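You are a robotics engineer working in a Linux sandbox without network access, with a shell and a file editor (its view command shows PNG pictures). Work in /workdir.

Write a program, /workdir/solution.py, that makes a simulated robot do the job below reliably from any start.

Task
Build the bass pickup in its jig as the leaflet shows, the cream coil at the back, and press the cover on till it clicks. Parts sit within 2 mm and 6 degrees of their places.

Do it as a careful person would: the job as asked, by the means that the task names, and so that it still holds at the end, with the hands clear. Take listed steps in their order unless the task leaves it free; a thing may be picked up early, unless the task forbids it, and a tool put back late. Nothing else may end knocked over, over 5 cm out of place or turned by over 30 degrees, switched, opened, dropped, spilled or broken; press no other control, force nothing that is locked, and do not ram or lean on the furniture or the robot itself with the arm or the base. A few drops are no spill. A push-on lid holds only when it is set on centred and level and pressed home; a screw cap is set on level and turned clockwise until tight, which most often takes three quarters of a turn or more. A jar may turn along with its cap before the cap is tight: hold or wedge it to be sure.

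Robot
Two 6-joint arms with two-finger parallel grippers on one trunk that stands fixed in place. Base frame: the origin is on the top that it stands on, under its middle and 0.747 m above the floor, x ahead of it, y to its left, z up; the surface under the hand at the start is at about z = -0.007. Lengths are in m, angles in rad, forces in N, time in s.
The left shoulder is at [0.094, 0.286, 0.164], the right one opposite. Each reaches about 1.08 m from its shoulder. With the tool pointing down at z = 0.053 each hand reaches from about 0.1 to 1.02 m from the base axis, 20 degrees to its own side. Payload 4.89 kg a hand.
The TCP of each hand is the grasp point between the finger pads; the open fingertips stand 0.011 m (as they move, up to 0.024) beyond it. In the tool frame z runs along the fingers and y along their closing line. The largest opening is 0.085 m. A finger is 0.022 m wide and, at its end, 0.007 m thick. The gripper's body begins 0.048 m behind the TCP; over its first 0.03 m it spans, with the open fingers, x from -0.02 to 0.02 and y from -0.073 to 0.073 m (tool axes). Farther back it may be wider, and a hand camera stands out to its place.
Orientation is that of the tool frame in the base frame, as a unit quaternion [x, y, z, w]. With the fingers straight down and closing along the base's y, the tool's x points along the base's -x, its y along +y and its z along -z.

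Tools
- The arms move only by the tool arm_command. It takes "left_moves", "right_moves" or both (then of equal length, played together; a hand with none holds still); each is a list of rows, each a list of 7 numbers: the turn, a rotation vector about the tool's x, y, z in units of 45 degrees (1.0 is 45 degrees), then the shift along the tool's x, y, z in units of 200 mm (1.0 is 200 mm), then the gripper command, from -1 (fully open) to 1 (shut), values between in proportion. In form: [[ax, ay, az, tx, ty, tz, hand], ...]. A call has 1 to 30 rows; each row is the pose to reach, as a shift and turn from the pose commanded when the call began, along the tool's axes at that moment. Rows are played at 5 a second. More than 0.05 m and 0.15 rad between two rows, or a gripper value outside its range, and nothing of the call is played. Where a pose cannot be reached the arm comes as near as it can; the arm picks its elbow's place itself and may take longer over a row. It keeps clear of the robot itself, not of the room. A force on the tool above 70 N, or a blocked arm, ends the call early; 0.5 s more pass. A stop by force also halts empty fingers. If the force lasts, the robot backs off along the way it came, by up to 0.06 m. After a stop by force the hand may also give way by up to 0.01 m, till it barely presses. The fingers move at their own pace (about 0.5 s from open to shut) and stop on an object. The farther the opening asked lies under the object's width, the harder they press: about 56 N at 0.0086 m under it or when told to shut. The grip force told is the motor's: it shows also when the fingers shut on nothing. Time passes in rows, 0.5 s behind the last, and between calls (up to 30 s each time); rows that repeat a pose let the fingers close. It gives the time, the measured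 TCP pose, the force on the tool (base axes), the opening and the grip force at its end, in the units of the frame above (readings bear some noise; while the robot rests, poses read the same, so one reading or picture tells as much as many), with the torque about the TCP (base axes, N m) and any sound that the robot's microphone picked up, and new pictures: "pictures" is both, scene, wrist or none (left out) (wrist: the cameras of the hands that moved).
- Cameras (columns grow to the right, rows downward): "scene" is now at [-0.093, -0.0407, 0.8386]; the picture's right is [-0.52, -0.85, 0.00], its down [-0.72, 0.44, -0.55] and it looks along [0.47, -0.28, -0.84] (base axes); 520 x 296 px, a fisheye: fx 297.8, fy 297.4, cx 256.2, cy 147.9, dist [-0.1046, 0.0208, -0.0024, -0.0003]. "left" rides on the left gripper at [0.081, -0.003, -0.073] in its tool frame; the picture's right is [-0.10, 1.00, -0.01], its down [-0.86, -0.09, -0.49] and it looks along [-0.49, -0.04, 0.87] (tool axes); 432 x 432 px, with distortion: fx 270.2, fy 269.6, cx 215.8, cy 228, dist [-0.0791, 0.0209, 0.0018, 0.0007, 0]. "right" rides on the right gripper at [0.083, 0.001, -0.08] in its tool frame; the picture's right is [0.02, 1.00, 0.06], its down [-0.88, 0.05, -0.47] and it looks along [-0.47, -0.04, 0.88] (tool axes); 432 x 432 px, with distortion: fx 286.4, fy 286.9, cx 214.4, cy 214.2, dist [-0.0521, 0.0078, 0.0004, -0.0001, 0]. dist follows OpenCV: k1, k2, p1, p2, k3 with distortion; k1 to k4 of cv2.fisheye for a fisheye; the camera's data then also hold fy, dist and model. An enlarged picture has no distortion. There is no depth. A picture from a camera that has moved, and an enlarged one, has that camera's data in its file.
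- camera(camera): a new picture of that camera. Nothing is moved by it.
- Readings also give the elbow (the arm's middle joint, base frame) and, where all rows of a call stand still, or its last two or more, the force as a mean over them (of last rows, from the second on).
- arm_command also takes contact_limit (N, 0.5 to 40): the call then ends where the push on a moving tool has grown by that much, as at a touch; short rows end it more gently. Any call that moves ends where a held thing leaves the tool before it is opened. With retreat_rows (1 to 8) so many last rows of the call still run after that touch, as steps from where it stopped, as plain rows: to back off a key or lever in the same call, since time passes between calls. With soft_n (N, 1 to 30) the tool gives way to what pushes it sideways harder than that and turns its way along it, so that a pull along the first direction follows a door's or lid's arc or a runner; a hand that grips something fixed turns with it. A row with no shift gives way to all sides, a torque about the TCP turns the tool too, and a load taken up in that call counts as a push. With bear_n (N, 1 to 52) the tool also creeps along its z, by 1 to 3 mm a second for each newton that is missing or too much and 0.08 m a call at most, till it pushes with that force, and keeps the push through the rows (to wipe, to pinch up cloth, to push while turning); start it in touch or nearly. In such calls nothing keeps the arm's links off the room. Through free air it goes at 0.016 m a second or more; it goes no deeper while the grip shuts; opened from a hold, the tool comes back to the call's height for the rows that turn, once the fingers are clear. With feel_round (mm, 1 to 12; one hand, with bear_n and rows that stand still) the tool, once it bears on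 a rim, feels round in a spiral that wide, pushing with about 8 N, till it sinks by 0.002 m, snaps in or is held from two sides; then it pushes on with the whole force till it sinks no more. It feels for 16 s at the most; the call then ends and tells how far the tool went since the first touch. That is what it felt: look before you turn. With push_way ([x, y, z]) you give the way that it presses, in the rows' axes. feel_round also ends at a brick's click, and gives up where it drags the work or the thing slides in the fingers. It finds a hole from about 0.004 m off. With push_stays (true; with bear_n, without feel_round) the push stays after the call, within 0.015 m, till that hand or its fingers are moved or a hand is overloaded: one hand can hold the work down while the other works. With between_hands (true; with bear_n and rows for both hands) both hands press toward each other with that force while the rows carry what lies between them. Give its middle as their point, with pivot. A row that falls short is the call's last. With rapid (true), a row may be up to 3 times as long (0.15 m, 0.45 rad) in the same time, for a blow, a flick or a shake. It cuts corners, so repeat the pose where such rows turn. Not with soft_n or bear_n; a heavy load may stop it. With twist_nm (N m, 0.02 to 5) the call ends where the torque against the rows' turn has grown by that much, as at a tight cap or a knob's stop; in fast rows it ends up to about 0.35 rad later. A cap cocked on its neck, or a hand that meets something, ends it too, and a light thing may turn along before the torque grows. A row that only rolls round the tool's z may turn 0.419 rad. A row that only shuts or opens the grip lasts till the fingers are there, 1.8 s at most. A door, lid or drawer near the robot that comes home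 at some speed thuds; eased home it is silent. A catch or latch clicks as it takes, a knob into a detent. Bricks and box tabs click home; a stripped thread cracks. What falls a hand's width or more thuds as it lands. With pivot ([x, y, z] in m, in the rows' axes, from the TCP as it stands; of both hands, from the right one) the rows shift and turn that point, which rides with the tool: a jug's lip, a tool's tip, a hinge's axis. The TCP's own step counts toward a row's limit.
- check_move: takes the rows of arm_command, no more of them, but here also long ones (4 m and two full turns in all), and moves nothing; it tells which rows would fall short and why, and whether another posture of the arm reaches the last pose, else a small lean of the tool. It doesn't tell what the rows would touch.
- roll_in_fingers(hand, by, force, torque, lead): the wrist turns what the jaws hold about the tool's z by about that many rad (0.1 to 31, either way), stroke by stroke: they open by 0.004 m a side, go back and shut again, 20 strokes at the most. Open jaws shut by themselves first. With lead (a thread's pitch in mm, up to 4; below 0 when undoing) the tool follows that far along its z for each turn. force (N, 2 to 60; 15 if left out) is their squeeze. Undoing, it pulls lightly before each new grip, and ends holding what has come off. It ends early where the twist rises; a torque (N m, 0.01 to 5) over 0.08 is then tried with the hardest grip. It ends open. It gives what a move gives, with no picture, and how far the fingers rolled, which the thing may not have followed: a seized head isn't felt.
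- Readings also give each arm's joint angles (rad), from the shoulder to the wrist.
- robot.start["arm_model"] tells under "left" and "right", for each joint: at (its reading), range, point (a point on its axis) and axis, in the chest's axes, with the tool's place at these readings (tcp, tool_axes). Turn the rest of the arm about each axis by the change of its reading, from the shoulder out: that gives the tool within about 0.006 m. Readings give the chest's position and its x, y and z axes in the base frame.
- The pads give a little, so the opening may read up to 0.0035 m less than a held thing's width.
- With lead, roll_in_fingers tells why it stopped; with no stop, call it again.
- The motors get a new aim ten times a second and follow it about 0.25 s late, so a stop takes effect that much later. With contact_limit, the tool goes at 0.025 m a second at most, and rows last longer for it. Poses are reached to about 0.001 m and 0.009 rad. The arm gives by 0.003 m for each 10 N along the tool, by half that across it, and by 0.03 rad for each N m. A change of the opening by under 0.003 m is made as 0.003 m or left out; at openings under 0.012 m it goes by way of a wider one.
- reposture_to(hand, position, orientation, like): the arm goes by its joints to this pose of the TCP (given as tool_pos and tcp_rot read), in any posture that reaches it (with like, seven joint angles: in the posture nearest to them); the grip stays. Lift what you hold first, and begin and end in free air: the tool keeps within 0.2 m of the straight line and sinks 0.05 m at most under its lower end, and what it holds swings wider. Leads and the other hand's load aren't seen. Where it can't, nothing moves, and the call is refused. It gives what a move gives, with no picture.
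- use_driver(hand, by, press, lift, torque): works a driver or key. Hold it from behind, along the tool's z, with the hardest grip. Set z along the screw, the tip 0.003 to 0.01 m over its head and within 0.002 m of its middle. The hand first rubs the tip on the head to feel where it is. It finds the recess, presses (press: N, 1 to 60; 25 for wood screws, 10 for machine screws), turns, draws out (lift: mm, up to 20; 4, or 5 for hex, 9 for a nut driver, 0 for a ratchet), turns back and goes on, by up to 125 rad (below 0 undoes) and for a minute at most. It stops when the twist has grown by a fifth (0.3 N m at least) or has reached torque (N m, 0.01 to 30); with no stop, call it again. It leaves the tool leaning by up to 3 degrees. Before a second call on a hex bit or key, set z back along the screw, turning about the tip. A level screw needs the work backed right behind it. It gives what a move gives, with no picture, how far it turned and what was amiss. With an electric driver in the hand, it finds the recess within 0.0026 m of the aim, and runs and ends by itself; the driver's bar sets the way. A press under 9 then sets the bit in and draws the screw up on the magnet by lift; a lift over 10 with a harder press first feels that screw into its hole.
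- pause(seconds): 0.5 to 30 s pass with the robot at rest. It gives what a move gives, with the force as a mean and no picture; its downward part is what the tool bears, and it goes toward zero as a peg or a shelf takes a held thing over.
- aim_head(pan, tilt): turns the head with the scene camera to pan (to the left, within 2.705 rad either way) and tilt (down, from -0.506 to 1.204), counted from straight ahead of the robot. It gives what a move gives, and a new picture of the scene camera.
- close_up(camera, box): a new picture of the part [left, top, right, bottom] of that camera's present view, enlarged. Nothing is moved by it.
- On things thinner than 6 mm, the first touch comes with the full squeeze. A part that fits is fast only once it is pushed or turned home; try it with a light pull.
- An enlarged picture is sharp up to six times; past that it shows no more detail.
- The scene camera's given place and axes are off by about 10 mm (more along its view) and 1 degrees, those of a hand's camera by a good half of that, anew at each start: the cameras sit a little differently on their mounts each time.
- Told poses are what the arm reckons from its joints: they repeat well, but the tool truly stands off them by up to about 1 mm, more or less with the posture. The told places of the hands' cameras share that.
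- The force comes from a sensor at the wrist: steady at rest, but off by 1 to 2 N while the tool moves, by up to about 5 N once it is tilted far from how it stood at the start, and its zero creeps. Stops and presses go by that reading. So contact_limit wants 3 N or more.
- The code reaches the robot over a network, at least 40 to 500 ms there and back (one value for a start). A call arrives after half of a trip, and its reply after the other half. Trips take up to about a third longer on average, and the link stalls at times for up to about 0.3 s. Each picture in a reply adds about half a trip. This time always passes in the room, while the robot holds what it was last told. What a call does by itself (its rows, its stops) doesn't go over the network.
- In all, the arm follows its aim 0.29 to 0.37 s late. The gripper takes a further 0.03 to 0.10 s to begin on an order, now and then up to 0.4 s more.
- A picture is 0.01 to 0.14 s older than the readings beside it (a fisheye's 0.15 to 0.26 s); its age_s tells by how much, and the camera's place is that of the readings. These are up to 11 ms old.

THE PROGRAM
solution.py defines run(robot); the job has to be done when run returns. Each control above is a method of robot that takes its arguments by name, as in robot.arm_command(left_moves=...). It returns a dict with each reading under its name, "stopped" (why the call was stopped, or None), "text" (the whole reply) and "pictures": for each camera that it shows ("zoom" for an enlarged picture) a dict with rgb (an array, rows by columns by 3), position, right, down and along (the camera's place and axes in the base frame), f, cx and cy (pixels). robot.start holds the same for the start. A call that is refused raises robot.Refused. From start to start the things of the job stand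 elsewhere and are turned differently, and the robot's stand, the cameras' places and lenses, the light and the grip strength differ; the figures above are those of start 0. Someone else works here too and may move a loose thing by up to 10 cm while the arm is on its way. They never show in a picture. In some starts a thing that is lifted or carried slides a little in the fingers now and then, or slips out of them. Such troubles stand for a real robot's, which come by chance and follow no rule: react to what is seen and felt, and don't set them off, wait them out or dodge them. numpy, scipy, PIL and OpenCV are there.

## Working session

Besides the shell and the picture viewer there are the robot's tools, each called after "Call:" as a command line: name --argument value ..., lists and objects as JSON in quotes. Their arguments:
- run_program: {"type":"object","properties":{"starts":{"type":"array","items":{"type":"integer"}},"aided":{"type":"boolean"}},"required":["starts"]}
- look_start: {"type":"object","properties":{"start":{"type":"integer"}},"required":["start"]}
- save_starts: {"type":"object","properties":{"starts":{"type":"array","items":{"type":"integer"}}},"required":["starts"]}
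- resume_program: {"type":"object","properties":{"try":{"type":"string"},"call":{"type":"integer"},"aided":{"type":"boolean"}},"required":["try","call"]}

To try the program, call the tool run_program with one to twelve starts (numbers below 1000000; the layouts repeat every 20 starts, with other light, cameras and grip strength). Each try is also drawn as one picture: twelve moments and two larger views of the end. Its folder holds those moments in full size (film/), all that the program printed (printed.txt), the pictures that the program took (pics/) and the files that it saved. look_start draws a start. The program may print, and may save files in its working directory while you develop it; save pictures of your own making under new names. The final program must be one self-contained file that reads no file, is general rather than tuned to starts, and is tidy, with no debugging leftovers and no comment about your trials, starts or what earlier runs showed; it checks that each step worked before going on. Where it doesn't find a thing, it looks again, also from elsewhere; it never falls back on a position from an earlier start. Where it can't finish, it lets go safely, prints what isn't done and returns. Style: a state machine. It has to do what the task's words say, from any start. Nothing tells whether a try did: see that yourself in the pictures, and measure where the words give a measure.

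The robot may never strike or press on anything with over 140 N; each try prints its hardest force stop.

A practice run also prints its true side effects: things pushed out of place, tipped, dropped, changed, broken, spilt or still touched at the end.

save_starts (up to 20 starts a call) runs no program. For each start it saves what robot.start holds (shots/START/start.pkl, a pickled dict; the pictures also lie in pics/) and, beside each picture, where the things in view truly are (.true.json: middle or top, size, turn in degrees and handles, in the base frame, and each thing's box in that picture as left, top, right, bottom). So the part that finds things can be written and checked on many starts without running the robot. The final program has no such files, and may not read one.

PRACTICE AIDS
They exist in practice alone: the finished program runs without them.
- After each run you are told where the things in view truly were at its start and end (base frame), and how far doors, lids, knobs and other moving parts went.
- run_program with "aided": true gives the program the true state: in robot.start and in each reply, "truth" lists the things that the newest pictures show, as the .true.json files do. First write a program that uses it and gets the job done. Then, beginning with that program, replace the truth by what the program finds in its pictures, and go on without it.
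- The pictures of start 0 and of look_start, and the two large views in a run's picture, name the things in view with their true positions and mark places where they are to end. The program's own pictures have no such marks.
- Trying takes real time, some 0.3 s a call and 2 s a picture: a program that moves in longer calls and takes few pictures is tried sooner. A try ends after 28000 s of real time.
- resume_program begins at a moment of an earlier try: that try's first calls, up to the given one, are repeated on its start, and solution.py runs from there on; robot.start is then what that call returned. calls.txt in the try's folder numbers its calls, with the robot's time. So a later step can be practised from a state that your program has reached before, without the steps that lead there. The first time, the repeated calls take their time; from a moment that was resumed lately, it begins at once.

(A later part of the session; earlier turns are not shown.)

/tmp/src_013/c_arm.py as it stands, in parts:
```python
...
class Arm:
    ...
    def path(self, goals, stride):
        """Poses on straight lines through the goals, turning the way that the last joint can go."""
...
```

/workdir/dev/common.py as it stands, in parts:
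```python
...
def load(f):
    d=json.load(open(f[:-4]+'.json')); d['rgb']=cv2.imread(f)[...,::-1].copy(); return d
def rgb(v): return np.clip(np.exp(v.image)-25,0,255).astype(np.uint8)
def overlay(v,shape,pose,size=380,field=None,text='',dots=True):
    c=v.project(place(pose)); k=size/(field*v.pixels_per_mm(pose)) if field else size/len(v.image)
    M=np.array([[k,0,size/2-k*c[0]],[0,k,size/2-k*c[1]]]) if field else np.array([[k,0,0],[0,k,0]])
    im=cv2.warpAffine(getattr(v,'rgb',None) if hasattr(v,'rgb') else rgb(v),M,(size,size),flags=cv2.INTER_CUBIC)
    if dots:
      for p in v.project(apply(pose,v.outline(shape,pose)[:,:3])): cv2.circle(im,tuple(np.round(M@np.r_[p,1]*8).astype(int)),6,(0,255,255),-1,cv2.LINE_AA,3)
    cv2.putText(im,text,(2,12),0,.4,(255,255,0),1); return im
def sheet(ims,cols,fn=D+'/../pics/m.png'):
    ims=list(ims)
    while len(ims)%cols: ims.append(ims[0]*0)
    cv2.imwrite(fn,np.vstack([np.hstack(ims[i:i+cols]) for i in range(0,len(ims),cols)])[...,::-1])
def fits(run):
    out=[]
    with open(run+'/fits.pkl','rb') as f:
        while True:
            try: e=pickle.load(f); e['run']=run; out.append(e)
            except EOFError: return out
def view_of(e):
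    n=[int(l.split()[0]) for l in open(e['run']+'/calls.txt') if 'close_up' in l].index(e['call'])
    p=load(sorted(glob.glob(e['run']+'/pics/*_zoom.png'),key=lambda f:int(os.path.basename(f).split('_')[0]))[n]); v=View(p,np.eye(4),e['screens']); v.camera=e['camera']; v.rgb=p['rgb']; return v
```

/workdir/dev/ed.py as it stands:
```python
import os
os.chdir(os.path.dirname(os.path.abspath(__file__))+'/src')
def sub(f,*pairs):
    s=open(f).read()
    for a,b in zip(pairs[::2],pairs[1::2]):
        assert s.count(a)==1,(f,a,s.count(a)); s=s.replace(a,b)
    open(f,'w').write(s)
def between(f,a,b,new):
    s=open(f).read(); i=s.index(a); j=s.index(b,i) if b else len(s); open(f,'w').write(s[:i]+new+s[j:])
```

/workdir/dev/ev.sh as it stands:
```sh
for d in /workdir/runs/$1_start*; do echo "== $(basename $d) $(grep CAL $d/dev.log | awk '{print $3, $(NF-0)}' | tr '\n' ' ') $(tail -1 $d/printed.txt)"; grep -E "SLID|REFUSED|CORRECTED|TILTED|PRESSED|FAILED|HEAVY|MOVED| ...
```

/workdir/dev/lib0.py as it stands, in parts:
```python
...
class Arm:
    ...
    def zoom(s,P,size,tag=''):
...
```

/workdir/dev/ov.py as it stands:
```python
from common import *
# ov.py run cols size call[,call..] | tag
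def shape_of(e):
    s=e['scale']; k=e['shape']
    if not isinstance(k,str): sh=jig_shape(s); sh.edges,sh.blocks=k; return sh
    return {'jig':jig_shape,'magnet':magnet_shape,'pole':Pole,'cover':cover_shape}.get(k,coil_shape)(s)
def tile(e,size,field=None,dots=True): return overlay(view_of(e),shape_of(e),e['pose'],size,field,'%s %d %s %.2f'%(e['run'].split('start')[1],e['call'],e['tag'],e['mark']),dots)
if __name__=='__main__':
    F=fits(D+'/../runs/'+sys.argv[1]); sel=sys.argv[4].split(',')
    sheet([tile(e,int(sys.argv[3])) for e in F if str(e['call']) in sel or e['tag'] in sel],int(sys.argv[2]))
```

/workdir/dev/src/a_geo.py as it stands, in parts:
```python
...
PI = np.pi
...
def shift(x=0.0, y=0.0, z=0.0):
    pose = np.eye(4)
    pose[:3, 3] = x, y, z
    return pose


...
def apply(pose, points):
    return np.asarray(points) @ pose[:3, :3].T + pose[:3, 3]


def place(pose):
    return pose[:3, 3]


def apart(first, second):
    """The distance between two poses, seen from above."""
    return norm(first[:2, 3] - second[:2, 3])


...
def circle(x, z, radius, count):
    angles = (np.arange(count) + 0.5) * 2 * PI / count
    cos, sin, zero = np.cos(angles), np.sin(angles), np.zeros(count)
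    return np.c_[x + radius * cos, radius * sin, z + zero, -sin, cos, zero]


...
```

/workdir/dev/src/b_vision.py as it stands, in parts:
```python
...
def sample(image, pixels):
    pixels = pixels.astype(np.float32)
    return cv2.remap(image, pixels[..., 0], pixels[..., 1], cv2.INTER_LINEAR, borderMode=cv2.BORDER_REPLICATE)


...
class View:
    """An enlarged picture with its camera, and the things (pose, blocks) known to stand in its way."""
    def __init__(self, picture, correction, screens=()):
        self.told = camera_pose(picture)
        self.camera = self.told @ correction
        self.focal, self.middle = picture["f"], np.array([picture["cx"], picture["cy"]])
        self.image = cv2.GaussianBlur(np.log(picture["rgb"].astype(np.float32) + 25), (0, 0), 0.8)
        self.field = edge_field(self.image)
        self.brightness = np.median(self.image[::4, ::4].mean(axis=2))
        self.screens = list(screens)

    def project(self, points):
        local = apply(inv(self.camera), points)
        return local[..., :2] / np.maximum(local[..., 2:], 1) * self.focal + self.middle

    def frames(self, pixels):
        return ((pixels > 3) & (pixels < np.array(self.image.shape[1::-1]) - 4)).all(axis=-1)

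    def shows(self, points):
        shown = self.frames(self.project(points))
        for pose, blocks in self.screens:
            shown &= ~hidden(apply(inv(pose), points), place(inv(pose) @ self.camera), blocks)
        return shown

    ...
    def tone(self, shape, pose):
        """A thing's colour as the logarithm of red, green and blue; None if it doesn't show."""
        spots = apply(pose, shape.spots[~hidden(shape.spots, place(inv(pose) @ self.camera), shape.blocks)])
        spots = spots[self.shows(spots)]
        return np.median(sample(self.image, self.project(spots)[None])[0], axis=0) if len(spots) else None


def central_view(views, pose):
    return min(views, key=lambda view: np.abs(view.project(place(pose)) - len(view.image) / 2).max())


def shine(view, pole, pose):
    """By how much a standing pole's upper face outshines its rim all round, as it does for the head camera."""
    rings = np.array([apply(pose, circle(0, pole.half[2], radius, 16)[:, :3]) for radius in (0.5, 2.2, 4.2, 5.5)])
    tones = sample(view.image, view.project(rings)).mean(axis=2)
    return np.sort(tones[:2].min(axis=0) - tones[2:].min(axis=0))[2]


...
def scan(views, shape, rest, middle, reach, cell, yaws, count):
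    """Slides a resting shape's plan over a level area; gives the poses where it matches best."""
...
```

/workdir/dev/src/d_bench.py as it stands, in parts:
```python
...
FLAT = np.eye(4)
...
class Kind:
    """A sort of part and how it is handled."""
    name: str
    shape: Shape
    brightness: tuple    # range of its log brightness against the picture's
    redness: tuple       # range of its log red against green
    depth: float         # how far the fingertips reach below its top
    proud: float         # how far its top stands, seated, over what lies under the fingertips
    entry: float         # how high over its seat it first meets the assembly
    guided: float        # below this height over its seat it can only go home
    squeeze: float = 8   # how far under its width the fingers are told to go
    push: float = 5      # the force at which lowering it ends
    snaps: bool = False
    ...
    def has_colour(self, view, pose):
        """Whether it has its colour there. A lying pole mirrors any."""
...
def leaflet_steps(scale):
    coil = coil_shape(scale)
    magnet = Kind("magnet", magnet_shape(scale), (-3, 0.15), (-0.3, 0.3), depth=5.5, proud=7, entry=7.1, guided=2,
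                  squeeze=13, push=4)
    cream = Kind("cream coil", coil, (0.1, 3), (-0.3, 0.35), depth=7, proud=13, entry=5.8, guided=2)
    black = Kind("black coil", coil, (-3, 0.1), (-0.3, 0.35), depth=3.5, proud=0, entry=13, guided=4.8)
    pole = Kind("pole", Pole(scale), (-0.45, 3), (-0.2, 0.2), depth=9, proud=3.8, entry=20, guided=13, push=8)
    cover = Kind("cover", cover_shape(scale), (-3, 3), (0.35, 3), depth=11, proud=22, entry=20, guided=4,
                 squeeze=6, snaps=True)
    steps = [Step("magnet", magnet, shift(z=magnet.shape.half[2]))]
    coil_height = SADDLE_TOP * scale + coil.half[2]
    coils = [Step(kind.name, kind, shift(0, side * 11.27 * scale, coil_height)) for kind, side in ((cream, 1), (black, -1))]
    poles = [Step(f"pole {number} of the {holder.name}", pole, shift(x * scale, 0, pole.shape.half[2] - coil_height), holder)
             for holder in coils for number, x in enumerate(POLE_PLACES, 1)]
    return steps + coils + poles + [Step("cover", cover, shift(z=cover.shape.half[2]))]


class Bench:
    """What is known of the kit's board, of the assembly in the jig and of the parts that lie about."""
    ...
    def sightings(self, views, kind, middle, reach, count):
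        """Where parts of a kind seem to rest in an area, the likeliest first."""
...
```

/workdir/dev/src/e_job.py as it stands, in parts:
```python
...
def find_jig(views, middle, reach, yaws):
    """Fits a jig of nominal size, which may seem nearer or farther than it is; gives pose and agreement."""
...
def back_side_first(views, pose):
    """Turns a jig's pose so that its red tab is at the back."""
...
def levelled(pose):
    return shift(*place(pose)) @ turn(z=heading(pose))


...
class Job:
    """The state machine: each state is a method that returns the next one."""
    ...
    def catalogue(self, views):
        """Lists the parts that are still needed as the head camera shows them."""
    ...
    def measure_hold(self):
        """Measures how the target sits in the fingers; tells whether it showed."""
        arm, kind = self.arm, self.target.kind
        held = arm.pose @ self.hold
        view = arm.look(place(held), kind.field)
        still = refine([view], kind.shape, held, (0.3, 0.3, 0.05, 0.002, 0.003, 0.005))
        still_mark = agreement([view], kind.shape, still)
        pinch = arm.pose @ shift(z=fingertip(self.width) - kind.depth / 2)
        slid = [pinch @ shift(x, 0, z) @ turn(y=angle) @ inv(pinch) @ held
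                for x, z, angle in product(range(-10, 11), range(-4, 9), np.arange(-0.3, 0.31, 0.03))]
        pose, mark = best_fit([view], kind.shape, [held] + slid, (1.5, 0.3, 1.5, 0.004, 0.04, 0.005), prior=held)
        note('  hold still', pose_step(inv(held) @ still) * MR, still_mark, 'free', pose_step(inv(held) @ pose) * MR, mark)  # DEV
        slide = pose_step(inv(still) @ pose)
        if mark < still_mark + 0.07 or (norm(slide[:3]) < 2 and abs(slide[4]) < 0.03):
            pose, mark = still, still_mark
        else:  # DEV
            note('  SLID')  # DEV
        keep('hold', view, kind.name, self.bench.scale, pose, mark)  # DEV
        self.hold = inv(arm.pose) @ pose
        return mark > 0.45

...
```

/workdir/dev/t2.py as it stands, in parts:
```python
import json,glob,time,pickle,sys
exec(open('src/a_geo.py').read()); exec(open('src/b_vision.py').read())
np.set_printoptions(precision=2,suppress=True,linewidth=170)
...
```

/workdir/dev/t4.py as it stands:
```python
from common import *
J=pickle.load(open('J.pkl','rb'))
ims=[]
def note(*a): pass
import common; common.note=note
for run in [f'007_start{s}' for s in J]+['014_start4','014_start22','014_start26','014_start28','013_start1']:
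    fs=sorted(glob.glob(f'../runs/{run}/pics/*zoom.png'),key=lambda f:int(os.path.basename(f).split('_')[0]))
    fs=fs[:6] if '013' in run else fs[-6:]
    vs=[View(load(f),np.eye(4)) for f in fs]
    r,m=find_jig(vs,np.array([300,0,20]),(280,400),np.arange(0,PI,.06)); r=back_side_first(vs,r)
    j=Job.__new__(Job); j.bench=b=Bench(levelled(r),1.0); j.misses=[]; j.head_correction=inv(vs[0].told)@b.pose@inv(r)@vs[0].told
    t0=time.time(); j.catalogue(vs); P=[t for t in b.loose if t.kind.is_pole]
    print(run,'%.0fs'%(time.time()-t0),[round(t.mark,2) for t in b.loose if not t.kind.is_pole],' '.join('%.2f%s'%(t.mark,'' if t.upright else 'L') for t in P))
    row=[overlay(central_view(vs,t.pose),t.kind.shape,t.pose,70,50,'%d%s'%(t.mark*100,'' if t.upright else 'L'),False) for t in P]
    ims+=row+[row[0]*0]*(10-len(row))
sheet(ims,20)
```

View /workdir/pics/m.png

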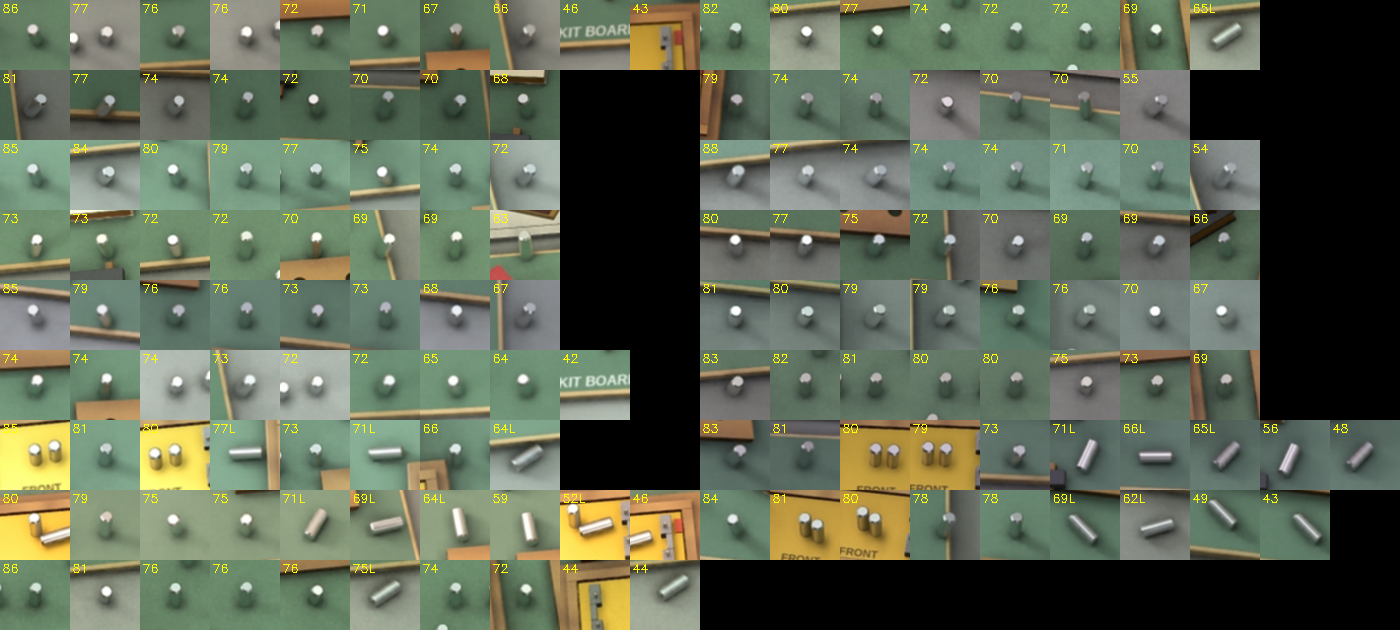

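Call:
save_starts --starts '[40,41,42,43,44,45,46,47,48,49,60,61,62,63,64,65,66,67,68,69]'

```text
shots/40: start.pkl, pics/000_scene.true.json, pics/000_right.true.json, pics/000_left.true.json
shots/41: start.pkl, pics/000_scene.true.json, pics/000_right.true.json, pics/000_left.true.json
shots/42: start.pkl, pics/000_scene.true.json, pics/000_right.true.json, pics/000_left.true.json
shots/43: start.pkl, pics/000_scene.true.json, pics/000_right.true.json, pics/000_left.true.json
shots/44: start.pkl, pics/000_scene.true.json, pics/000_right.true.json, pics/000_left.true.json
shots/45: start.pkl, pics/000_scene.true.json, pics/000_right.true.json, pics/000_left.true.json
shots/46: start.pkl, pics/000_scene.true.json, pics/000_right.true.json, pics/000_left.true.json
shots/47: start.pkl, pics/000_scene.true.json, pics/000_right.true.json, pics/000_left.true.json
shots/48: start.pkl, pics/000_scene.true.json, pics/000_right.true.json, pics/000_left.true.json
shots/49: start.pkl, pics/000_scene.true.json, pics/000_right.true.json, pics/000_left.true.json
shots/60: start.pkl, pics/000_scene.true.json, pics/000_right.true.json, pics/000_left.true.json
shots/61: start.pkl, pics/000_scene.true.json, pics/000_right.true.json, pics/000_left.true.json
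shots/62: start.pkl, pics/000_scene.true.json, pics/000_right.true.json, pics/000_left.true.json
shots/63: start.pkl, pics/000_scene.true.json, pics/000_right.true.json, pics/000_left.true.json
shots/64: start.pkl, pics/000_scene.true.json, pics/000_right.true.json, pics/000_left.true.json
shots/65: start.pkl, pics/000_scene.true.json, pics/000_right.true.json, pics/000_left.true.json
shots/66: start.pkl, pics/000_scene.true.json, pics/000_right.true.json, pics/000_left.true.json
shots/67: start.pkl, pics/000_scene.true.json, pics/000_right.true.json, pics/000_left.true.json
shots/68: start.pkl, pics/000_scene.true.json, pics/000_right.true.json, pics/000_left.true.json
shots/69: start.pkl, pics/000_scene.true.json, pics/000_right.true.json, pics/000_left.true.json
```

```bash
cd /workdir && ls shots | tr '\n' ' '; ls shots/40 shots/40/pics; python -c "
import json
d=json.load(open('shots/40/pics/000_scene.true.json'))
print(str(d)[:1500])"
```

```text
0 1 2 3 4 40 41 42 43 44 45 46 47 48 49 5 6 60 61 62 63 64 65 66 67 68 69 7 shots/40:
pics
start.pkl

shots/40/pics:
000_left.json
000_left.png
000_left.true.json
000_right.json
000_right.png
000_right.true.json
000_scene.json
000_scene.png
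000_scene.true.json
{'time_s': 0.0, 'things': [{'name': 'bar magnet', 'centre': [0.169, 0.219, 0.015], 'size': [0.07, 0.011, 0.007], 'yaw': -121.0, 'tilt': 0, 'foot_top_z': [0.011, 0.018], 'box': [110, 303, 133, 313]}, {'name': 'cream coil', 'centre': [0.229, 0.222, 0.011], 'size': [0.079, 0.021, 0.013], 'yaw': -87.0, 'tilt': 0, 'foot_top_z': [0.005, 0.017], 'box': [100, 279, 130, 302]}, {'name': 'black coil', 'centre': [0.305, 0.167, 0.011], 'size': [0.079, 0.021, 0.013], 'yaw': -32.0, 'tilt': 0, 'foot_top_z': [0.005, 0.017], 'box': [114, 251, 133, 278]}, {'name': 'pickup cover', 'centre': [0.343, -0.011, 0.016], 'size': [0.087, 0.049, 0.023], 'yaw': -175.0, 'tilt': 0, 'foot_top_z': [0.005, 0.028], 'box': [158, 218, 186, 252]}, {'name': 'pickup leaflet', 'centre': [0.578, 0.085, 0.126], 'size': [0.42, 0.193, 0.265], 'yaw': -95.0, 'tilt': 0, 'foot_top_z': [-0.007, 0.259], 'box': [46, 108, 192, 238]}, {'name': 'blue band t-shirt', 'centre': [0.654, 0.458, 0.035], 'corners': [[0.598, 0.333, -0.002], [0.746, 0.398, 0.048], [0.713, 0.566, 0.014], [0.511, 0.522, -0.004]], 'top_z': 0.124, 'own_corners': [[0.639, 0.569, -0.005], [0.677, 0.442, -0.005], [0.526, 0.545, -0.005], [0.713, 0.533, -0.006]], 'lies_open': 0.13, 'neck': [0.629, 0.331, -0.004], 'box': [14, 169, 75, 249]}, {'name': 'pickup kit board', 'centre': [0.284, 0.049, 0.006], 'size': [0.591, 0.305, 0.026], 'yaw': -87.0, 'tilt': 0, 'foot_top_z': [-0.007, 0.019], 'box': [62, 177, 275, 341]}, {'name': 'pickup base plate', 'centre': [0.242, 0.
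```

```bash
cd /workdir && cat > dev/s1.py <<'EOF'
import json,glob,sys
for s in sorted(map(int,[d.split('/')[-1] for d in glob.glob('/workdir/shots/*')]),key=lambda s:(s%20,s)):
    if s<int(sys.argv[1]): continue
    T={}
    for f in glob.glob(f'/workdir/shots/{s}/pics/*.true.json'):
        for t in json.load(open(f))['things']: T[t['name']]=t
    print(s,' | '.join('%s %s h%d t%d'%(n.split()[0][:3]+n.split()[1][:3],[round(x*1000) for x in t['centre'][:2]],t['size'][2]*1000,t.get('tilt',0)) for n,t in sorted(T.items()) if any(k in n for k in ('magnet','coil','cover','pole','plate'))))
EOF
python dev/s1.py 40
```

```text
40 barmag [169, 219] h7 t0 | blacoi [305, 167] h13 t0 | crecoi [229, 222] h13 t0 | picbas [242, 47] h15 t0 | piccov [343, -11] h23 t0
60 barmag [169, 219] h7 t0 | blacoi [305, 167] h13 t0 | crecoi [229, 222] h13 t0 | picbas [242, 47] h15 t0 | piccov [343, -11] h23 t0
41 barmag [159, 186] h7 t0 | blacoi [274, 204] h13 t0 | crecoi [210, 139] h13 t0 | picbas [235, 17] h16 t0 | piccov [328, 56] h24 t0
61 barmag [159, 186] h7 t0 | blacoi [274, 204] h13 t0 | crecoi [210, 139] h13 t0 | piccov [328, 56] h24 t0
42 barmag [253, 156] h7 t0 | blacoi [418, 55] h14 t0 | crecoi [316, 152] h14 t0 | picbas [311, -32] h16 t0 | piccov [450, -87] h24 t0 | polpie [477, -190] h25 t0
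62 barmag [253, 156] h7 t0 | blacoi [418, 55] h14 t0 | crecoi [316, 152] h14 t0 | picbas [311, -32] h16 t0 | piccov [450, -87] h24 t0
43 barmag [226, 191] h7 t0 | blacoi [336, 174] h13 t0 | crecoi [231, 129] h13 t0 | picbas [258, 3] h16 t0 | piccov [361, 13] h24 t0 | polpie [355, -70] h24 t0
63 barmag [226, 191] h7 t0 | blacoi [336, 174] h13 t0 | crecoi [231, 129] h13 t0 | picbas [258, 3] h16 t0 | piccov [361, 13] h24 t0 | polpie [459, 73] h24 t0
44 barmag [136, 219] h7 t0 | blacoi [259, 231] h13 t0 | crecoi [198, 225] h13 t0 | piccov [331, 38] h24 t0
64 barmag [136, 219] h7 t0 | blacoi [259, 231] h13 t0 | crecoi [198, 225] h13 t0 | piccov [331, 38] h24 t0
45 barmag [218, 118] h7 t0 | blacoi [393, 67] h13 t0 | crecoi [288, 56] h13 t0 | picbas [304, -53] h16 t0 | piccov [456, -18] h24 t0 | polpie [446, -154] h24 t0
65 barmag [218, 118] h7 t0 | blacoi [393, 67] h13 t0 | crecoi [288, 56] h13 t0 | picbas [304, -53] h16 t0 | piccov [456, -18] h24 t0 | polpie [390, -159] h24 t0
46 barmag [225, 252] h8 t0 | blacoi [364, 198] h14 t0 | crecoi [289, 259] h14 t0 | picbas [313, 73] h16 t0 | piccov [437, 95] h25 t0 | polpie [377, -69] h25 t0
66 barmag [225, 252] h8 t0 | blacoi [364, 198] h14 t0 | crecoi [289, 259] h14 t0 | picbas [313, 73] h16 t0 | piccov [437, 95] h25 t0 | polpie [377, -69] h25 t0
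47 barmag [273, 193] h7 t0 | blacoi [391, 130] h13 t0 | crecoi [334, 187] h13 t0 | picbas [322, 9] h16 t0 | piccov [462, 41] h23 t0 | polpie [377, 96] h24 t0
67 barmag [273, 193] h7 t0 | blacoi [391, 130] h13 t0 | crecoi [334, 187] h13 t0 | picbas [322, 9] h16 t0 | piccov [462, 41] h23 t0 | polpie [375, -95] h24 t0
48 barmag [277, 232] h8 t0 | blacoi [392, 219] h14 t0 | crecoi [296, 160] h14 t0 | picbas [311, 41] h16 t0 | piccov [427, 84] h25 t0 | polpie [362, -97] h25 t0
68 barmag [277, 232] h8 t0 | blacoi [392, 219] h14 t0 | crecoi [296, 160] h14 t0 | picbas [311, 41] h16 t0 | piccov [427, 84] h25 t0 | polpie [362, -97] h25 t0
49 barmag [251, 235] h7 t0 | blacoi [386, 166] h13 t0 | crecoi [314, 228] h13 t0 | piccov [407, 30] h24 t0
69 barmag [251, 235] h7 t0 | blacoi [386, 166] h13 t0 | crecoi [314, 228] h13 t0 | piccov [407, 30] h24 t0
```

```bash
cd /workdir/dev && cat > t5.py <<'EOF'
from common import *
import common; common.note=lambda *a:0
ims=[]
for run in sys.argv[1:]:
    fs=sorted(glob.glob(f'../runs/{run}/pics/*zoom.png'),key=lambda f:int(os.path.basename(f).split('_')[0]))
    fs=fs[-6:] if run[:3] in ('007','014') else fs[:6]
    vs=[View(load(f),np.eye(4)) for f in fs]
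    r,m=find_jig(vs,np.array([300,0,20]),(280,400),np.arange(0,PI,.06)); r=back_side_first(vs,r)
    j=Job.__new__(Job); j.bench=b=Bench(levelled(r),1.0); j.misses=[]; j.head_correction=inv(vs[0].told)@b.pose@inv(r)@vs[0].told
    j.catalogue(vs); print(run,sorted((*np.round(place(inv(b.pose)@t.pose)[:2]).astype(int).tolist(),t.kind.name[:3],round(t.mark,2)) for t in b.loose))
    g=np.stack(np.meshgrid(np.arange(-390,390,1.),np.arange(260,-240,-1.)),-1); P=apply(b.pose,np.dstack([g,np.full(g.shape[:2],-14.)])); im=np.zeros((*g.shape[:2],3),np.uint8)
    for v in vs:
        p=v.project(P); ok=v.frames(p); im[ok]=sample(rgb(v),p)[ok]
    for t in b.loose:
        x,y,_=place(inv(b.pose)@t.pose); cv2.circle(im,(int(x+390),int(260-y)),20,(0,255,255),1)
    ims.append(im)
sheet(ims,2)
EOF
python t5.py 007_start1 007_start21 007_start3 014_start26
```

```text
007_start1 [(-180, 57, 'bla', 0.73), (-174, -58, 'mag', 0.76), (-122, -13, 'cre', 0.75), (-29, 95, 'cov', 0.92), (58, 83, 'pol', 0.74), (71, 114, 'pol', 0.72), (81, -133, 'pol', 0.8), (83, 6, 'pol', 0.7), (100, 112, 'pol', 0.82), (134, 142, 'pol', 0.73), (142, -78, 'pol', 0.77), (163, -130, 'pol', 0.65)]
007_start21 [(-180, 57, 'bla', 0.72), (-173, -59, 'mag', 0.68), (-122, -13, 'cre', 0.78), (-29, 96, 'cov', 0.9), (58, 83, 'pol', 0.82), (71, 114, 'pol', 0.81), (81, -133, 'pol', 0.75), (82, 6, 'pol', 0.69), (100, 112, 'pol', 0.82), (135, 143, 'pol', 0.8), (142, -78, 'pol', 0.74), (151, -122, 'pol', 0.84)]
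007_start3 [(-184, -55, 'mag', 0.72), (-180, 57, 'bla', 0.74), (-123, -42, 'cre', 0.73), (-94, 192, 'pol', 0.7), (-22, 101, 'cov', 0.88), (18, 181, 'pol', 0.71), (61, 105, 'pol', 0.75), (76, -10, 'pol', 0.8), (121, -146, 'pol', 0.72), (145, 107, 'pol', 0.75), (353, 13, 'pol', 0.55)]
014_start26 [(-180, -66, 'mag', 0.75), (-113, 60, 'bla', 0.74), (-74, -85, 'pol', 0.76), (-8, 120, 'cov', 0.93), (0, 12, 'pol', 0.8), (14, 7, 'pol', 0.53), (37, 10, 'pol', 0.47), (107, -87, 'pol', 0.75), (107, 105, 'pol', 0.71), (113, 57, 'pol', 0.59), (113, 58, 'pol', 0.65), (154, 103, 'pol', 0.8), (282, -72, 'pol', 0.69)]
```

View /workdir/pics/m.png

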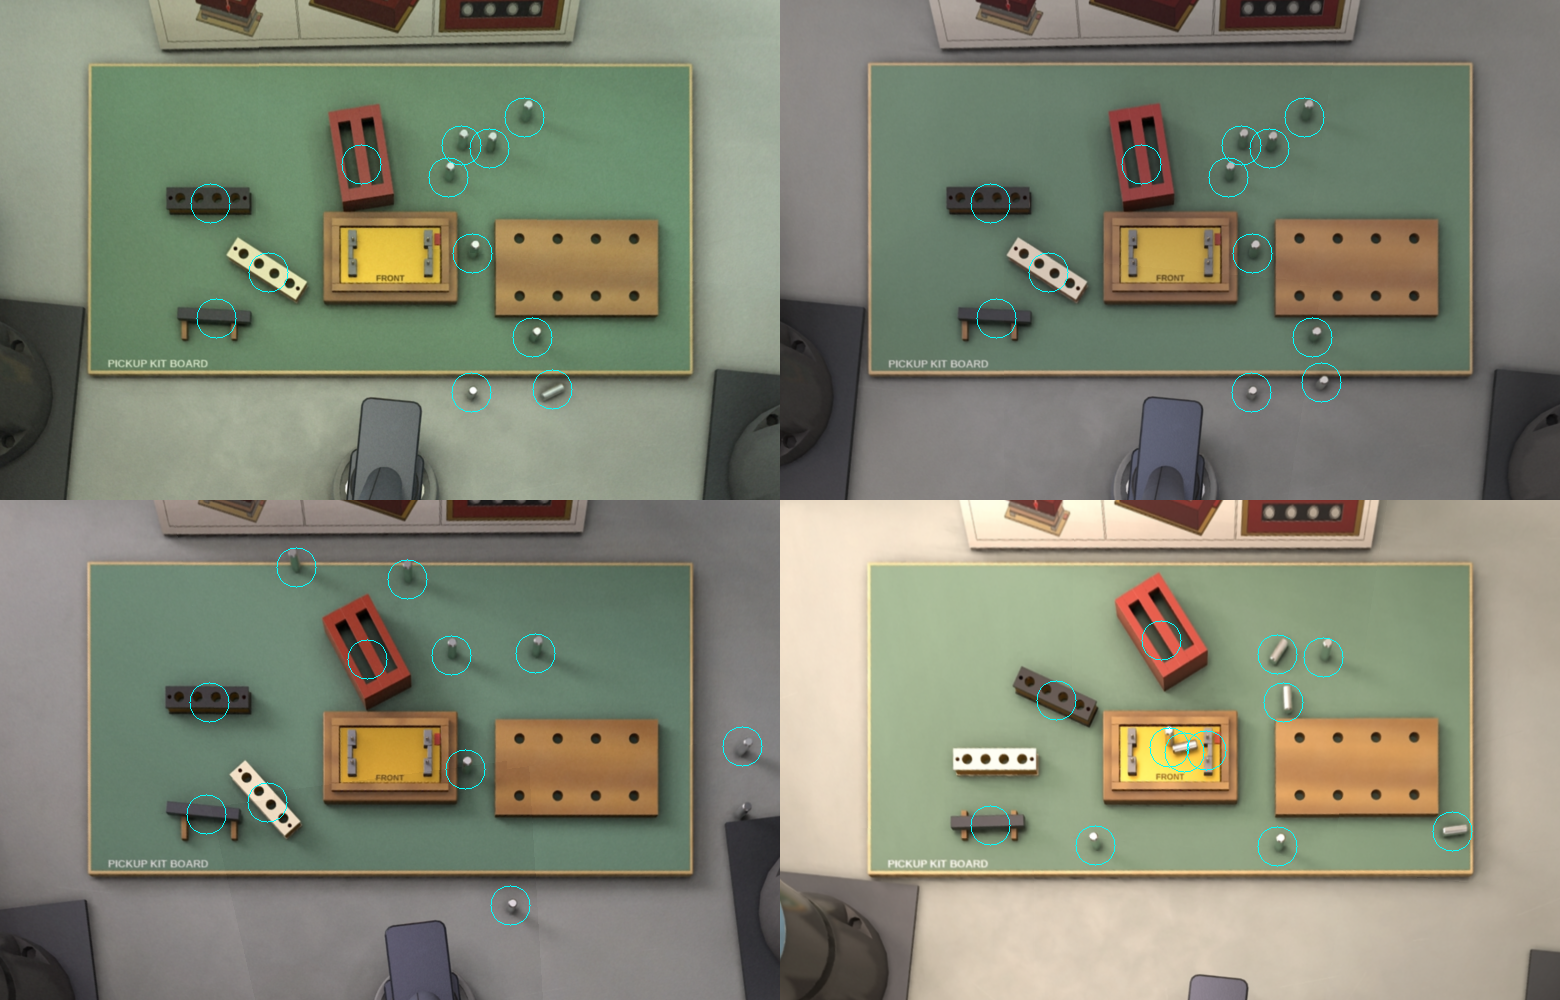

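```bash
cd /workdir/dev && cat > c1.py <<'EOF'
from ov import *
R={}
for run in sorted(glob.glob('../runs/01[1-4]_*')):
    if not os.path.exists(run+'/fits.pkl'): continue
    F=fits(run); S=[e for e in F if e['tag']=='sight' and e['mark']>.5]
    J=levelled(S[2]['pose'])
    for e in F:
        if isinstance(e['shape'],str) and e['shape']!='jig' and e['mark']>.5 and e['tag'] in('first','second','verify'):
            v=view_of(e); sh=shape_of(e); t=v.tone(sh,e['pose'])
            if t is None: continue
            g=apply(J,np.array(list(product(range(-290,291,8),range(-105,190,8),[-14])),float)); g=g[v.shows(g)]
            px=sample(v.image,v.project(g)[None])[0] if len(g) else np.zeros((0,3))
            px=px[px[:,1]-px[:,0]>.08]
            im=v.image[::4,::4].reshape(-1,3); gr=im[im[:,1]-im[:,0]>.1]
            R.setdefault((e['shape'],e['tag']),[]).append((t.mean()-v.brightness,t.mean()-np.median(gr.mean(1)) if len(gr)>100 else np.nan,t.mean(),t[0]-t[1],np.ptp(t)))
for k in sorted(R):
    a=np.array(R[k]); print(k,len(a),np.isnan(a[:,1]).sum(),' '.join('[%.2f %.2f]'%(np.nanmin(c),np.nanmax(c)) for c in a.T))
EOF
python c1.py 2>&1 | grep -v Warn
```

```text
('black coil', 'first') 15 0 [-0.59 -0.26] [-0.65 -0.33] [4.09 4.59] [-0.08 0.08] [0.02 0.15]
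('black coil', 'second') 15 0 [-0.61 -0.26] [-0.74 -0.38] [3.98 4.49] [-0.07 0.10] [0.01 0.17]
('black coil', 'verify') 10 0 [-0.64 -0.43] [-0.83 -0.62] [3.92 4.50] [-0.03 0.10] [0.01 0.18]
('cover', 'first') 51 0 [-0.30 0.07] [-0.41 0.15] [4.40 5.01] [0.48 0.84] [0.51 0.88]
('cover', 'second') 49 0 [-0.15 0.01] [-0.44 -0.06] [4.39 4.83] [0.52 0.88] [0.52 0.88]
('cover', 'verify') 42 0 [-0.32 -0.11] [-0.63 -0.23] [4.31 4.84] [0.52 0.74] [0.52 0.80]
('cream coil', 'first') 14 0 [0.30 0.60] [0.24 0.59] [4.87 5.45] [-0.03 0.14] [0.06 0.36]
('cream coil', 'second') 14 0 [0.35 0.65] [0.31 0.59] [4.74 5.54] [-0.01 0.18] [0.05 0.39]
('cream coil', 'verify') 10 0 [0.34 0.66] [0.15 0.47] [4.85 5.50] [-0.01 0.17] [0.05 0.38]
('magnet', 'first') 19 0 [-0.58 -0.21] [-0.55 -0.18] [3.93 4.72] [-0.06 0.11] [0.01 0.14]
('magnet', 'second') 19 0 [-0.49 -0.16] [-0.52 -0.20] [3.91 4.76] [-0.09 0.09] [0.01 0.16]
('magnet', 'verify') 10 0 [-0.55 -0.17] [-0.67 -0.25] [4.06 4.84] [-0.05 0.08] [0.00 0.17]
('pole', 'first') 112 0 [-0.22 0.83] [-0.24 0.87] [4.52 5.63] [-0.08 0.11] [0.01 0.18]
('pole', 'second') 112 11 [0.07 0.89] [0.16 0.94] [4.66 5.61] [-0.10 0.12] [0.00 0.19]
('pole', 'verify') 79 1 [-0.03 0.89] [-0.13 0.90] [4.65 5.42] [-0.10 0.11] [0.01 0.19]
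```

```bash
cd /workdir/dev && python - <<'EOF'
from ed import *
sub('b_vision.py','''        self.brightness = np.median(self.image[::4, ::4].mean(axis=2))
''','''        tones = self.image[::4, ::4].reshape(-1, 3)
        greenest = tones[np.argsort(tones[:, 0] - tones[:, 1])[:len(tones) // 8]]
        self.brightness = np.median(greenest.mean(axis=1))    # that of the board, if it shows
''')
sub('d_bench.py','coil, (0.1, 3)','coil, (-0.05, 3)','coil, (-3, 0.1)','coil, (-3, 0.05)',"against the picture's","against the board's")
EOF
python c1.py 2>&1 | grep -v Warn | cut -c1-48; python t4.py
```

```text
('black coil', 'first') 15 0 [-0.71 -0.37] [-0.6
('black coil', 'second') 15 0 [-0.77 -0.39] [-0.
('black coil', 'verify') 10 0 [-0.86 -0.46] [-0.
('cover', 'first') 51 0 [-0.37 0.14] [-0.41 0.15
('cover', 'second') 49 0 [-0.45 -0.09] [-0.44 -0
('cover', 'verify') 42 0 [-0.64 -0.20] [-0.63 -0
('cream coil', 'first') 14 0 [0.20 0.56] [0.24 0
('cream coil', 'second') 14 0 [0.08 0.51] [0.31 
('cream coil', 'verify') 10 0 [0.07 0.47] [0.15 
('magnet', 'first') 19 0 [-0.57 -0.15] [-0.55 -0
('magnet', 'second') 19 0 [-0.69 -0.17] [-0.52 -
('magnet', 'verify') 10 0 [-0.76 -0.25] [-0.67 -
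('pole', 'first') 112 0 [-0.16 0.86] [-0.24 0.87
('pole', 'second') 112 11 [0.07 0.95] [0.16 0.94
('pole', 'verify') 79 1 [-0.12 1.06] [-0.13 0.90
007_start0 6s [0.84, 0.63, 0.7, 0.67] 0.86 0.78 0.77 0.77 0.73 0.72 0.67 0.67 0.46 0.43
007_start1 6s [0.92, 0.75, 0.73, 0.76] 0.82 0.80 0.77 0.74 0.73 0.72 0.70 0.65L
007_start2 6s [0.93, 0.76, 0.76, 0.72] 0.82 0.78 0.74 0.74 0.73 0.71 0.70 0.69
007_start3 6s [0.88, 0.73, 0.74, 0.72] 0.80 0.75 0.75 0.72 0.71 0.70 0.55
007_start4 6s [0.87, 0.72, 0.75, 0.76] 0.86 0.85 0.81 0.80 0.77 0.75 0.75 0.73
007_start5 6s [0.9, 0.71, 0.71, 0.75] 0.89 0.78 0.75 0.75 0.74 0.71 0.71 0.55
007_start6 6s [0.93, 0.74, 0.73, 0.72] 0.74 0.74 0.72 0.72 0.70 0.70 0.69 0.63
007_start7 6s [0.93, 0.71, 0.72, 0.74] 0.80 0.78 0.75 0.72 0.70 0.70 0.70 0.66
007_start8 6s [0.93, 0.59, 0.72, 0.77] 0.85 0.79 0.77 0.77 0.74 0.73 0.68 0.68
007_start9 6s [0.94, 0.7, 0.72, 0.75] 0.81 0.80 0.79 0.79 0.77 0.76 0.71 0.68
007_start20 6s [0.86, 0.65, 0.77, 0.62] 0.75 0.75 0.74 0.74 0.73 0.73 0.65 0.64 0.43
007_start21 6s [0.9, 0.78, 0.72, 0.68] 0.84 0.82 0.82 0.81 0.80 0.75 0.74 0.69
014_start4 6s [0.87, 0.7, 0.75, 0.69] 0.85 0.81 0.80 0.77L 0.73 0.72L 0.66 0.65L
014_start22 6s [0.92, 0.7, 0.75, 0.67] 0.83 0.82 0.80 0.80 0.73 0.72L 0.66L 0.66L 0.57 0.48
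014_start26 6s [0.93, 0.69, 0.74, 0.75] 0.80 0.80 0.76 0.75 0.71L 0.69L 0.65L 0.59 0.53L 0.47
014_start28 6s [0.93, 0.72, 0.73, 0.84] 0.85 0.82 0.80 0.79 0.78 0.69L 0.63L 0.49 0.43
013_start1 6s [0.9, 0.74, 0.74, 0.67] 0.87 0.81 0.77 0.77 0.76 0.76L 0.74 0.72 0.45 0.44
```

```bash
cd /workdir/dev && python - <<'EOF'
from ed import *
sub('d_bench.py','coil, (-0.05, 3)','coil, (-0.15, 3)','coil, (-3, 0.05)','coil, (-3, -0.05)')
EOF
cat > t6.py <<'EOF'
from common import *
import common; common.note=lambda *a:0
ims=[]
for run in ['007_start3','011_start3','012_start3','009_start3']:
    fs=sorted(glob.glob(f'../runs/{run}/pics/*zoom.png'),key=lambda f:int(os.path.basename(f).split('_')[0]))
    fs=fs[-6:] if run[:3] in ('007','014') else fs[:6]
    vs=[View(load(f),np.eye(4)) for f in fs]
    r,m=find_jig(vs,np.array([300,0,20]),(280,400),np.arange(0,PI,.06)); r=back_side_first(vs,r)
    j=Job.__new__(Job); j.bench=b=Bench(levelled(r),1.0); j.misses=[]; j.head_correction=inv(vs[0].told)@b.pose@inv(r)@vs[0].told
    j.catalogue(vs); k=b.steps[3].kind; q=b.pose@shift(355,-50,-14)
    G=scan(vs,k.shape,FLAT,np.array((290,0,b.board_top+12)),(290,430),.7,[0],1000)
    print([(i,k.has_colour(central_view(vs,g),g)) for i,g in enumerate(G) if apart(g,q)<12])
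    for t in b.sightings(vs,k,place(q),14,3)[:2]:
        v=central_view(vs,t.pose); print(run,place(inv(b.pose)@t.pose),t.upright,t.mark,shine(v,k.shape,t.pose)); ims.append(overlay(v,k.shape,t.pose,160,50))
sheet(ims,8)
EOF
python t6.py
```

```text
[(57, True), (449, True)]
007_start3 [352.5  -50.14 -13.6 ] True 0.4282951194361021 -0.22357082
007_start3 [357.72 -57.38 -13.6 ] True 0.256851860701464 -0.03690338
[(40, True), (359, True)]
011_start3 [349.93 -50.15 -13.6 ] True 0.3846966095237467 0.25892353
011_start3 [355.52 -57.12 -13.6 ] True 0.2193450418711338 -0.033691406
[(40, True), (236, True)]
012_start3 [350.67 -50.65 -13.6 ] True 0.384889601986288 0.23823595
012_start3 [371.77 -50.54 -21.1 ] False 0.19875489533088145 -0.14553213
[]
```

View /workdir/pics/m.png

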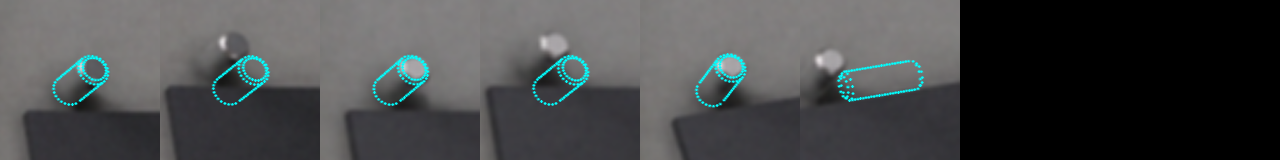

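```bash
cd /workdir && sh dev/ev.sh 013 14 | cut -c1-700; cat runs/01[134]*/dev.log | grep -oE "(a |one |two )?[a-z ]*(snap|click|thud|clack|clink)[a-z ]*" | sort | uniq -c; grep -A3 "STATE insert" runs/013*/dev.log | grep -B1 -A1 "  jig" | grep "hold still" | sed -E 's/runs.013_start//; s/.dev.log//; s/ +/ /g; s/hold still//' | awk 'NR%3==0' | head -34
```

```text
== 013_start1 right 0.17 left 0.4  Not done: pole 4 of the black coil, cover
52  [-0.18 -0.12 7.63] REFUSED|56  [0.03 0.83 7.32] REFUSED|60  [ 0.46 -0.24 7.11] REFUSED|64  [-1.08 -0.48 7.21] REFUSED|68  [0.37 0.66 7.42] REFUSED|97  [-0.26 -0.01 4.41] REFUSED|97 CORRECTED 1.47|101  [ 0.5 -0.58 5.55] REFUSED|163 pass_over pole 2 cream coil|163 survey pole 2 cream coil|283 dropped pole 2 black coil|285 survey pole 2 black coil|390 pass_over pole 4 black coil|394 pass_over pole 4 black coil|
== 013_start4 right 0.39 left 0.27  The pickup is built and its cover has clicked home.
52  [-0.55 0.01 7.03] REFUSED|56  [-0.39 -0.24 7.14] REFUSED|60  [0.74 0.63 7.44] REFUSED|64  [-0.75 -0.33 7.25] REFUSED|68  [0.43 0.59 7.35] REFUSED|72  [-0.14 -0.31 7.06] REFUSED|76  [ 1.36 -0.38 7.36] REFUSED|80  [-1.85 0.02 7.16] REFUSED|84  [0.84 0.83 7.58] REFUSED|132 set_down black coil|433 PRESSED -0.93 True|
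== 013_start5 right 0.26 left 0.23  Not done: cover
62 PRESSED -0.95 False|331 pass_over pole 4 black coil|392 PRESSED -0.99 False|393 take_back cover|397 pass_over cover|397 survey cover|446 PRESSED -0.94 False|447 take_back cover|484 PRESSED -0.84 False|485 take_back cover|522 PRESSED -0.94 False|523 take_back cover|536 SLID|537 set_down cover|
== 013_start6 right 0.27  The pickup is built and its cover has clicked home.
51 SLID|53  [-1.13 0.61 11.58] REFUSED|55 SLID|57  [0.51 0.21 6.72] REFUSED|59 SLID|95 PRESSED 0.28 False|185 SLID|187  [ 0.47 0.24 23.41] REFUSED|187 CORRECTED -2.65|189 SLID|239  [-0.11 -0.02 20.29] REFUSED|243  [-0.39 0.15 20.28] REFUSED|354 PRESSED -0.39 True|
== 013_start7 right 0.17 left 0.23  The pickup is built and its cover has clicked home.
62 PRESSED -0.43 False|362 PRESSED -0.71 True|
== 013_start8 right 0.28  The pickup is built and its cover has clicked home.
51 SLID|53  [-0.66 0.08 2.95] REFUSED|55 SLID|66 PRESSED -0.65 False|95 PRESSED -0.08 False|346 PRESSED -0.66 True|
== 013_start9 right 0.21 left 0.3  The pickup is built and its cover has clicked home.
53  [-1.01 0.4 7.48] REFUSED|57  [-0. -0.46 7.48] REFUSED|70 PRESSED -0.88 False|99 PRESSED -0.36 False|175 PRESSED -0.86 False|275 pass_over pole 2 black coil|275 survey pole 2 black coil|363 pass_over pole 4 black coil|423 PRESSED -0.63 True|
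      9   snap t 
1-124  [-0.24 -0.1 -0.02 -0.09 0.89 -0.71] 0.64 free [ 0.41 -0.11 -0.89 -0.61 -9.01 0.42] 0.67
1-213  [-0.11 0.44 -0.01 1.05 -0.09 0. ] 0.69 free [ 0.3 0.46 -0.53 3.78 3.72 0. ] 0.71
1-311  [-0.07 -0.23 -0. 0.81 0.46 -0. ] 0.71 free [-0.12 -0.16 -0.04 5.27 8.32 0.01] 0.74
4-107  [ 0.31 0.33 0.04 -0.19 -4.72 13.91] 0.79 free [-0.17 0.31 0.63 -0.62 0.19 14.51] 0.83
4-247  [ 0.11 -0.03 0.01 -1.24 1.34 0. ] 0.68 free [-0.04 -0.03 0.2 -2.74 5.99 0.05] 0.69
4-319  [-0.09 0.29 0. -1. 0.33 0. ] 0.71 free [-0.24 0.23 0.13 -4.96 4.21 0.04] 0.73
4-391  [ 0.25 0.09 0.01 -0.01 0.7 0. ] 0.7 free [0.14 0.1 0.14 0.06 0.74 0. ] 0.7
5-76  [-0.18 0.2 0. -0. 0.17 -0.46] 0.81 free [-0.49 0.19 0.39 -0.07 4.69 -0.38] 0.82
5-149  [-0.18 -0.16 0. 0.33 2.16 -0. ] 0.71 free [-0.13 -0.16 -0.13 0.82 11.14 -0. ] 0.72
5-246  [ 0.72 -0.09 0.02 -0.16 1.85 -0. ] 0.77 free [ 0.43 -0.06 0.41 -0.26 2.09 -0. ] 0.78
5-344  [ 0.19 -0.02 0.01 1.35 0.59 -0. ] 0.75 free [ 0.12 0.03 0.07 5.44 3.24 -0. ] 0.77
5-460  [-0.16 0.4 0.03 -0.49 -0.96 3.59] 0.73 free [-0.31 0.37 0.25 -1.96 0.36 3.17] 0.74
5-595  [-0.02 0.38 0.01 -0.56 -2.17 -3.18] 0.74 free [-0.05 0.35 0.07 -2.21 -2.83 -4.07] 0.75
5-709  [-0.39 0.09 0.01 -0.51 -0.72 -1.91] 0.73 free [-0.57 0.03 0.27 -2.54 1.05 -3.84] 0.76
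5-823  [-0.08 0.27 0.04 0.26 -1.54 1.53] 0.72 free [-0.28 0.28 0.32 1.6 -0.03 1.27] 0.75
5-937  [-0.31 0.24 -0.04 -0.25 1.29 2.7 ] 0.72 free [-0.07 0.28 -0.38 -1.39 -1.36 2.1 ] 0.76
5-1055  [-0.12 0.03 0.03 -0.09 -1.11 -0.28] 0.74 free [-0.32 -0.02 0.32 -1.28 0.27 -2.17] 0.77
5-1207  [-0.63 0.17 0.04 0.08 -2.05 0.73] 0.72 free [-0.95 0.15 0.45 0.64 1.09 -0.7 ] 0.78
5-1359  [-0.58 0.16 0.01 0.31 -0.85 1.24] 0.77 free [-0.68 0.16 0.13 1.35 -0.12 1.19] 0.78
5-1473  [-0.23 -0.01 0.01 0.06 -0.59 1.14] 0.78 free [-0.28 -0.02 0.08 0.15 -0.19 1.05] 0.78
5-1587  [ 0.08 0.19 0.05 0.07 -2.48 2.62] 0.66 free [-0.39 0.11 0.72 -0.72 1.02 0.6 ] 0.78
6-47  [ 0.43 0.05 0. -0.03 -0.17 -1.25] 0.74 free [ 0.73 0.07 -0.44 -0.25 -6.69 -0.69] 0.76
6-133  [-0.22 0.28 -0. -1.47 0.48 0. ] 0.59 free [ 0.12 0.16 -0.53 -2.44 13.52 0.03] 0.59
6-209  [-0.31 0.27 -0.01 -0.78 0.6 -0. ] 0.58 free [ 0.09 0.29 -0.57 -3.19 7.94 -0.01] 0.56
6-289  [ 0.11 -0.16 0. 0.06 0.65 -0. ] 0.61 free [-0.16 -0.18 0.27 0.39 5.08 -0.01] 0.61
7-47  [-0. -0. -0. 0.03 1.12 -1.68] 0.81 free [-0.11 -0.01 0.18 0.15 6.46 -1.93] 0.83
7-125  [-0.31 -0.11 -0.01 0.74 0.48 -0. ] 0.76 free [ 0.05 -0.12 -0.55 1.87 6.02 -0.03] 0.77
7-197  [-0.36 0.06 -0.01 0.03 0.04 -0. ] 0.61 free [-0.12 -0.06 -0.46 -4.01 8.26 -0.03] 0.61
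7-293  [-0.23 -0.23 -0.01 -1.51 0.41 0. ] 0.75 free [ 0.15 -0.24 -0.51 -5.02 6.98 0. ] 0.77
8-47  [-0.58 -0.16 -0.01 0.02 0.5 -1.36] 0.82 free [-0.4 -0.15 -0.51 0.15 -1.16 -0.98] 0.87
8-133  [ 0.05 -0.03 0.02 0.96 1.69 -0. ] 0.79 free [-0.56 -0.03 0.66 2.23 3.49 0. ] 0.83
8-205  [ 0.31 -0.26 0.01 1.02 0.18 -0. ] 0.67 free [-0.64 -0.14 0.89 8.88 12.4 0.04] 0.69
8-277  [ 0.36 0.18 0.02 -0.94 2.08 0. ] 0.79 free [-0.37 0.13 0.81 -4.39 3.89 0. ] 0.84
9-47  [ 0.12 -0.29 0.01 -0.03 -0.78 1.96] 0.81 free [-0.17 -0.29 0.51 -0.1 4.6 1.63] 0.81
```

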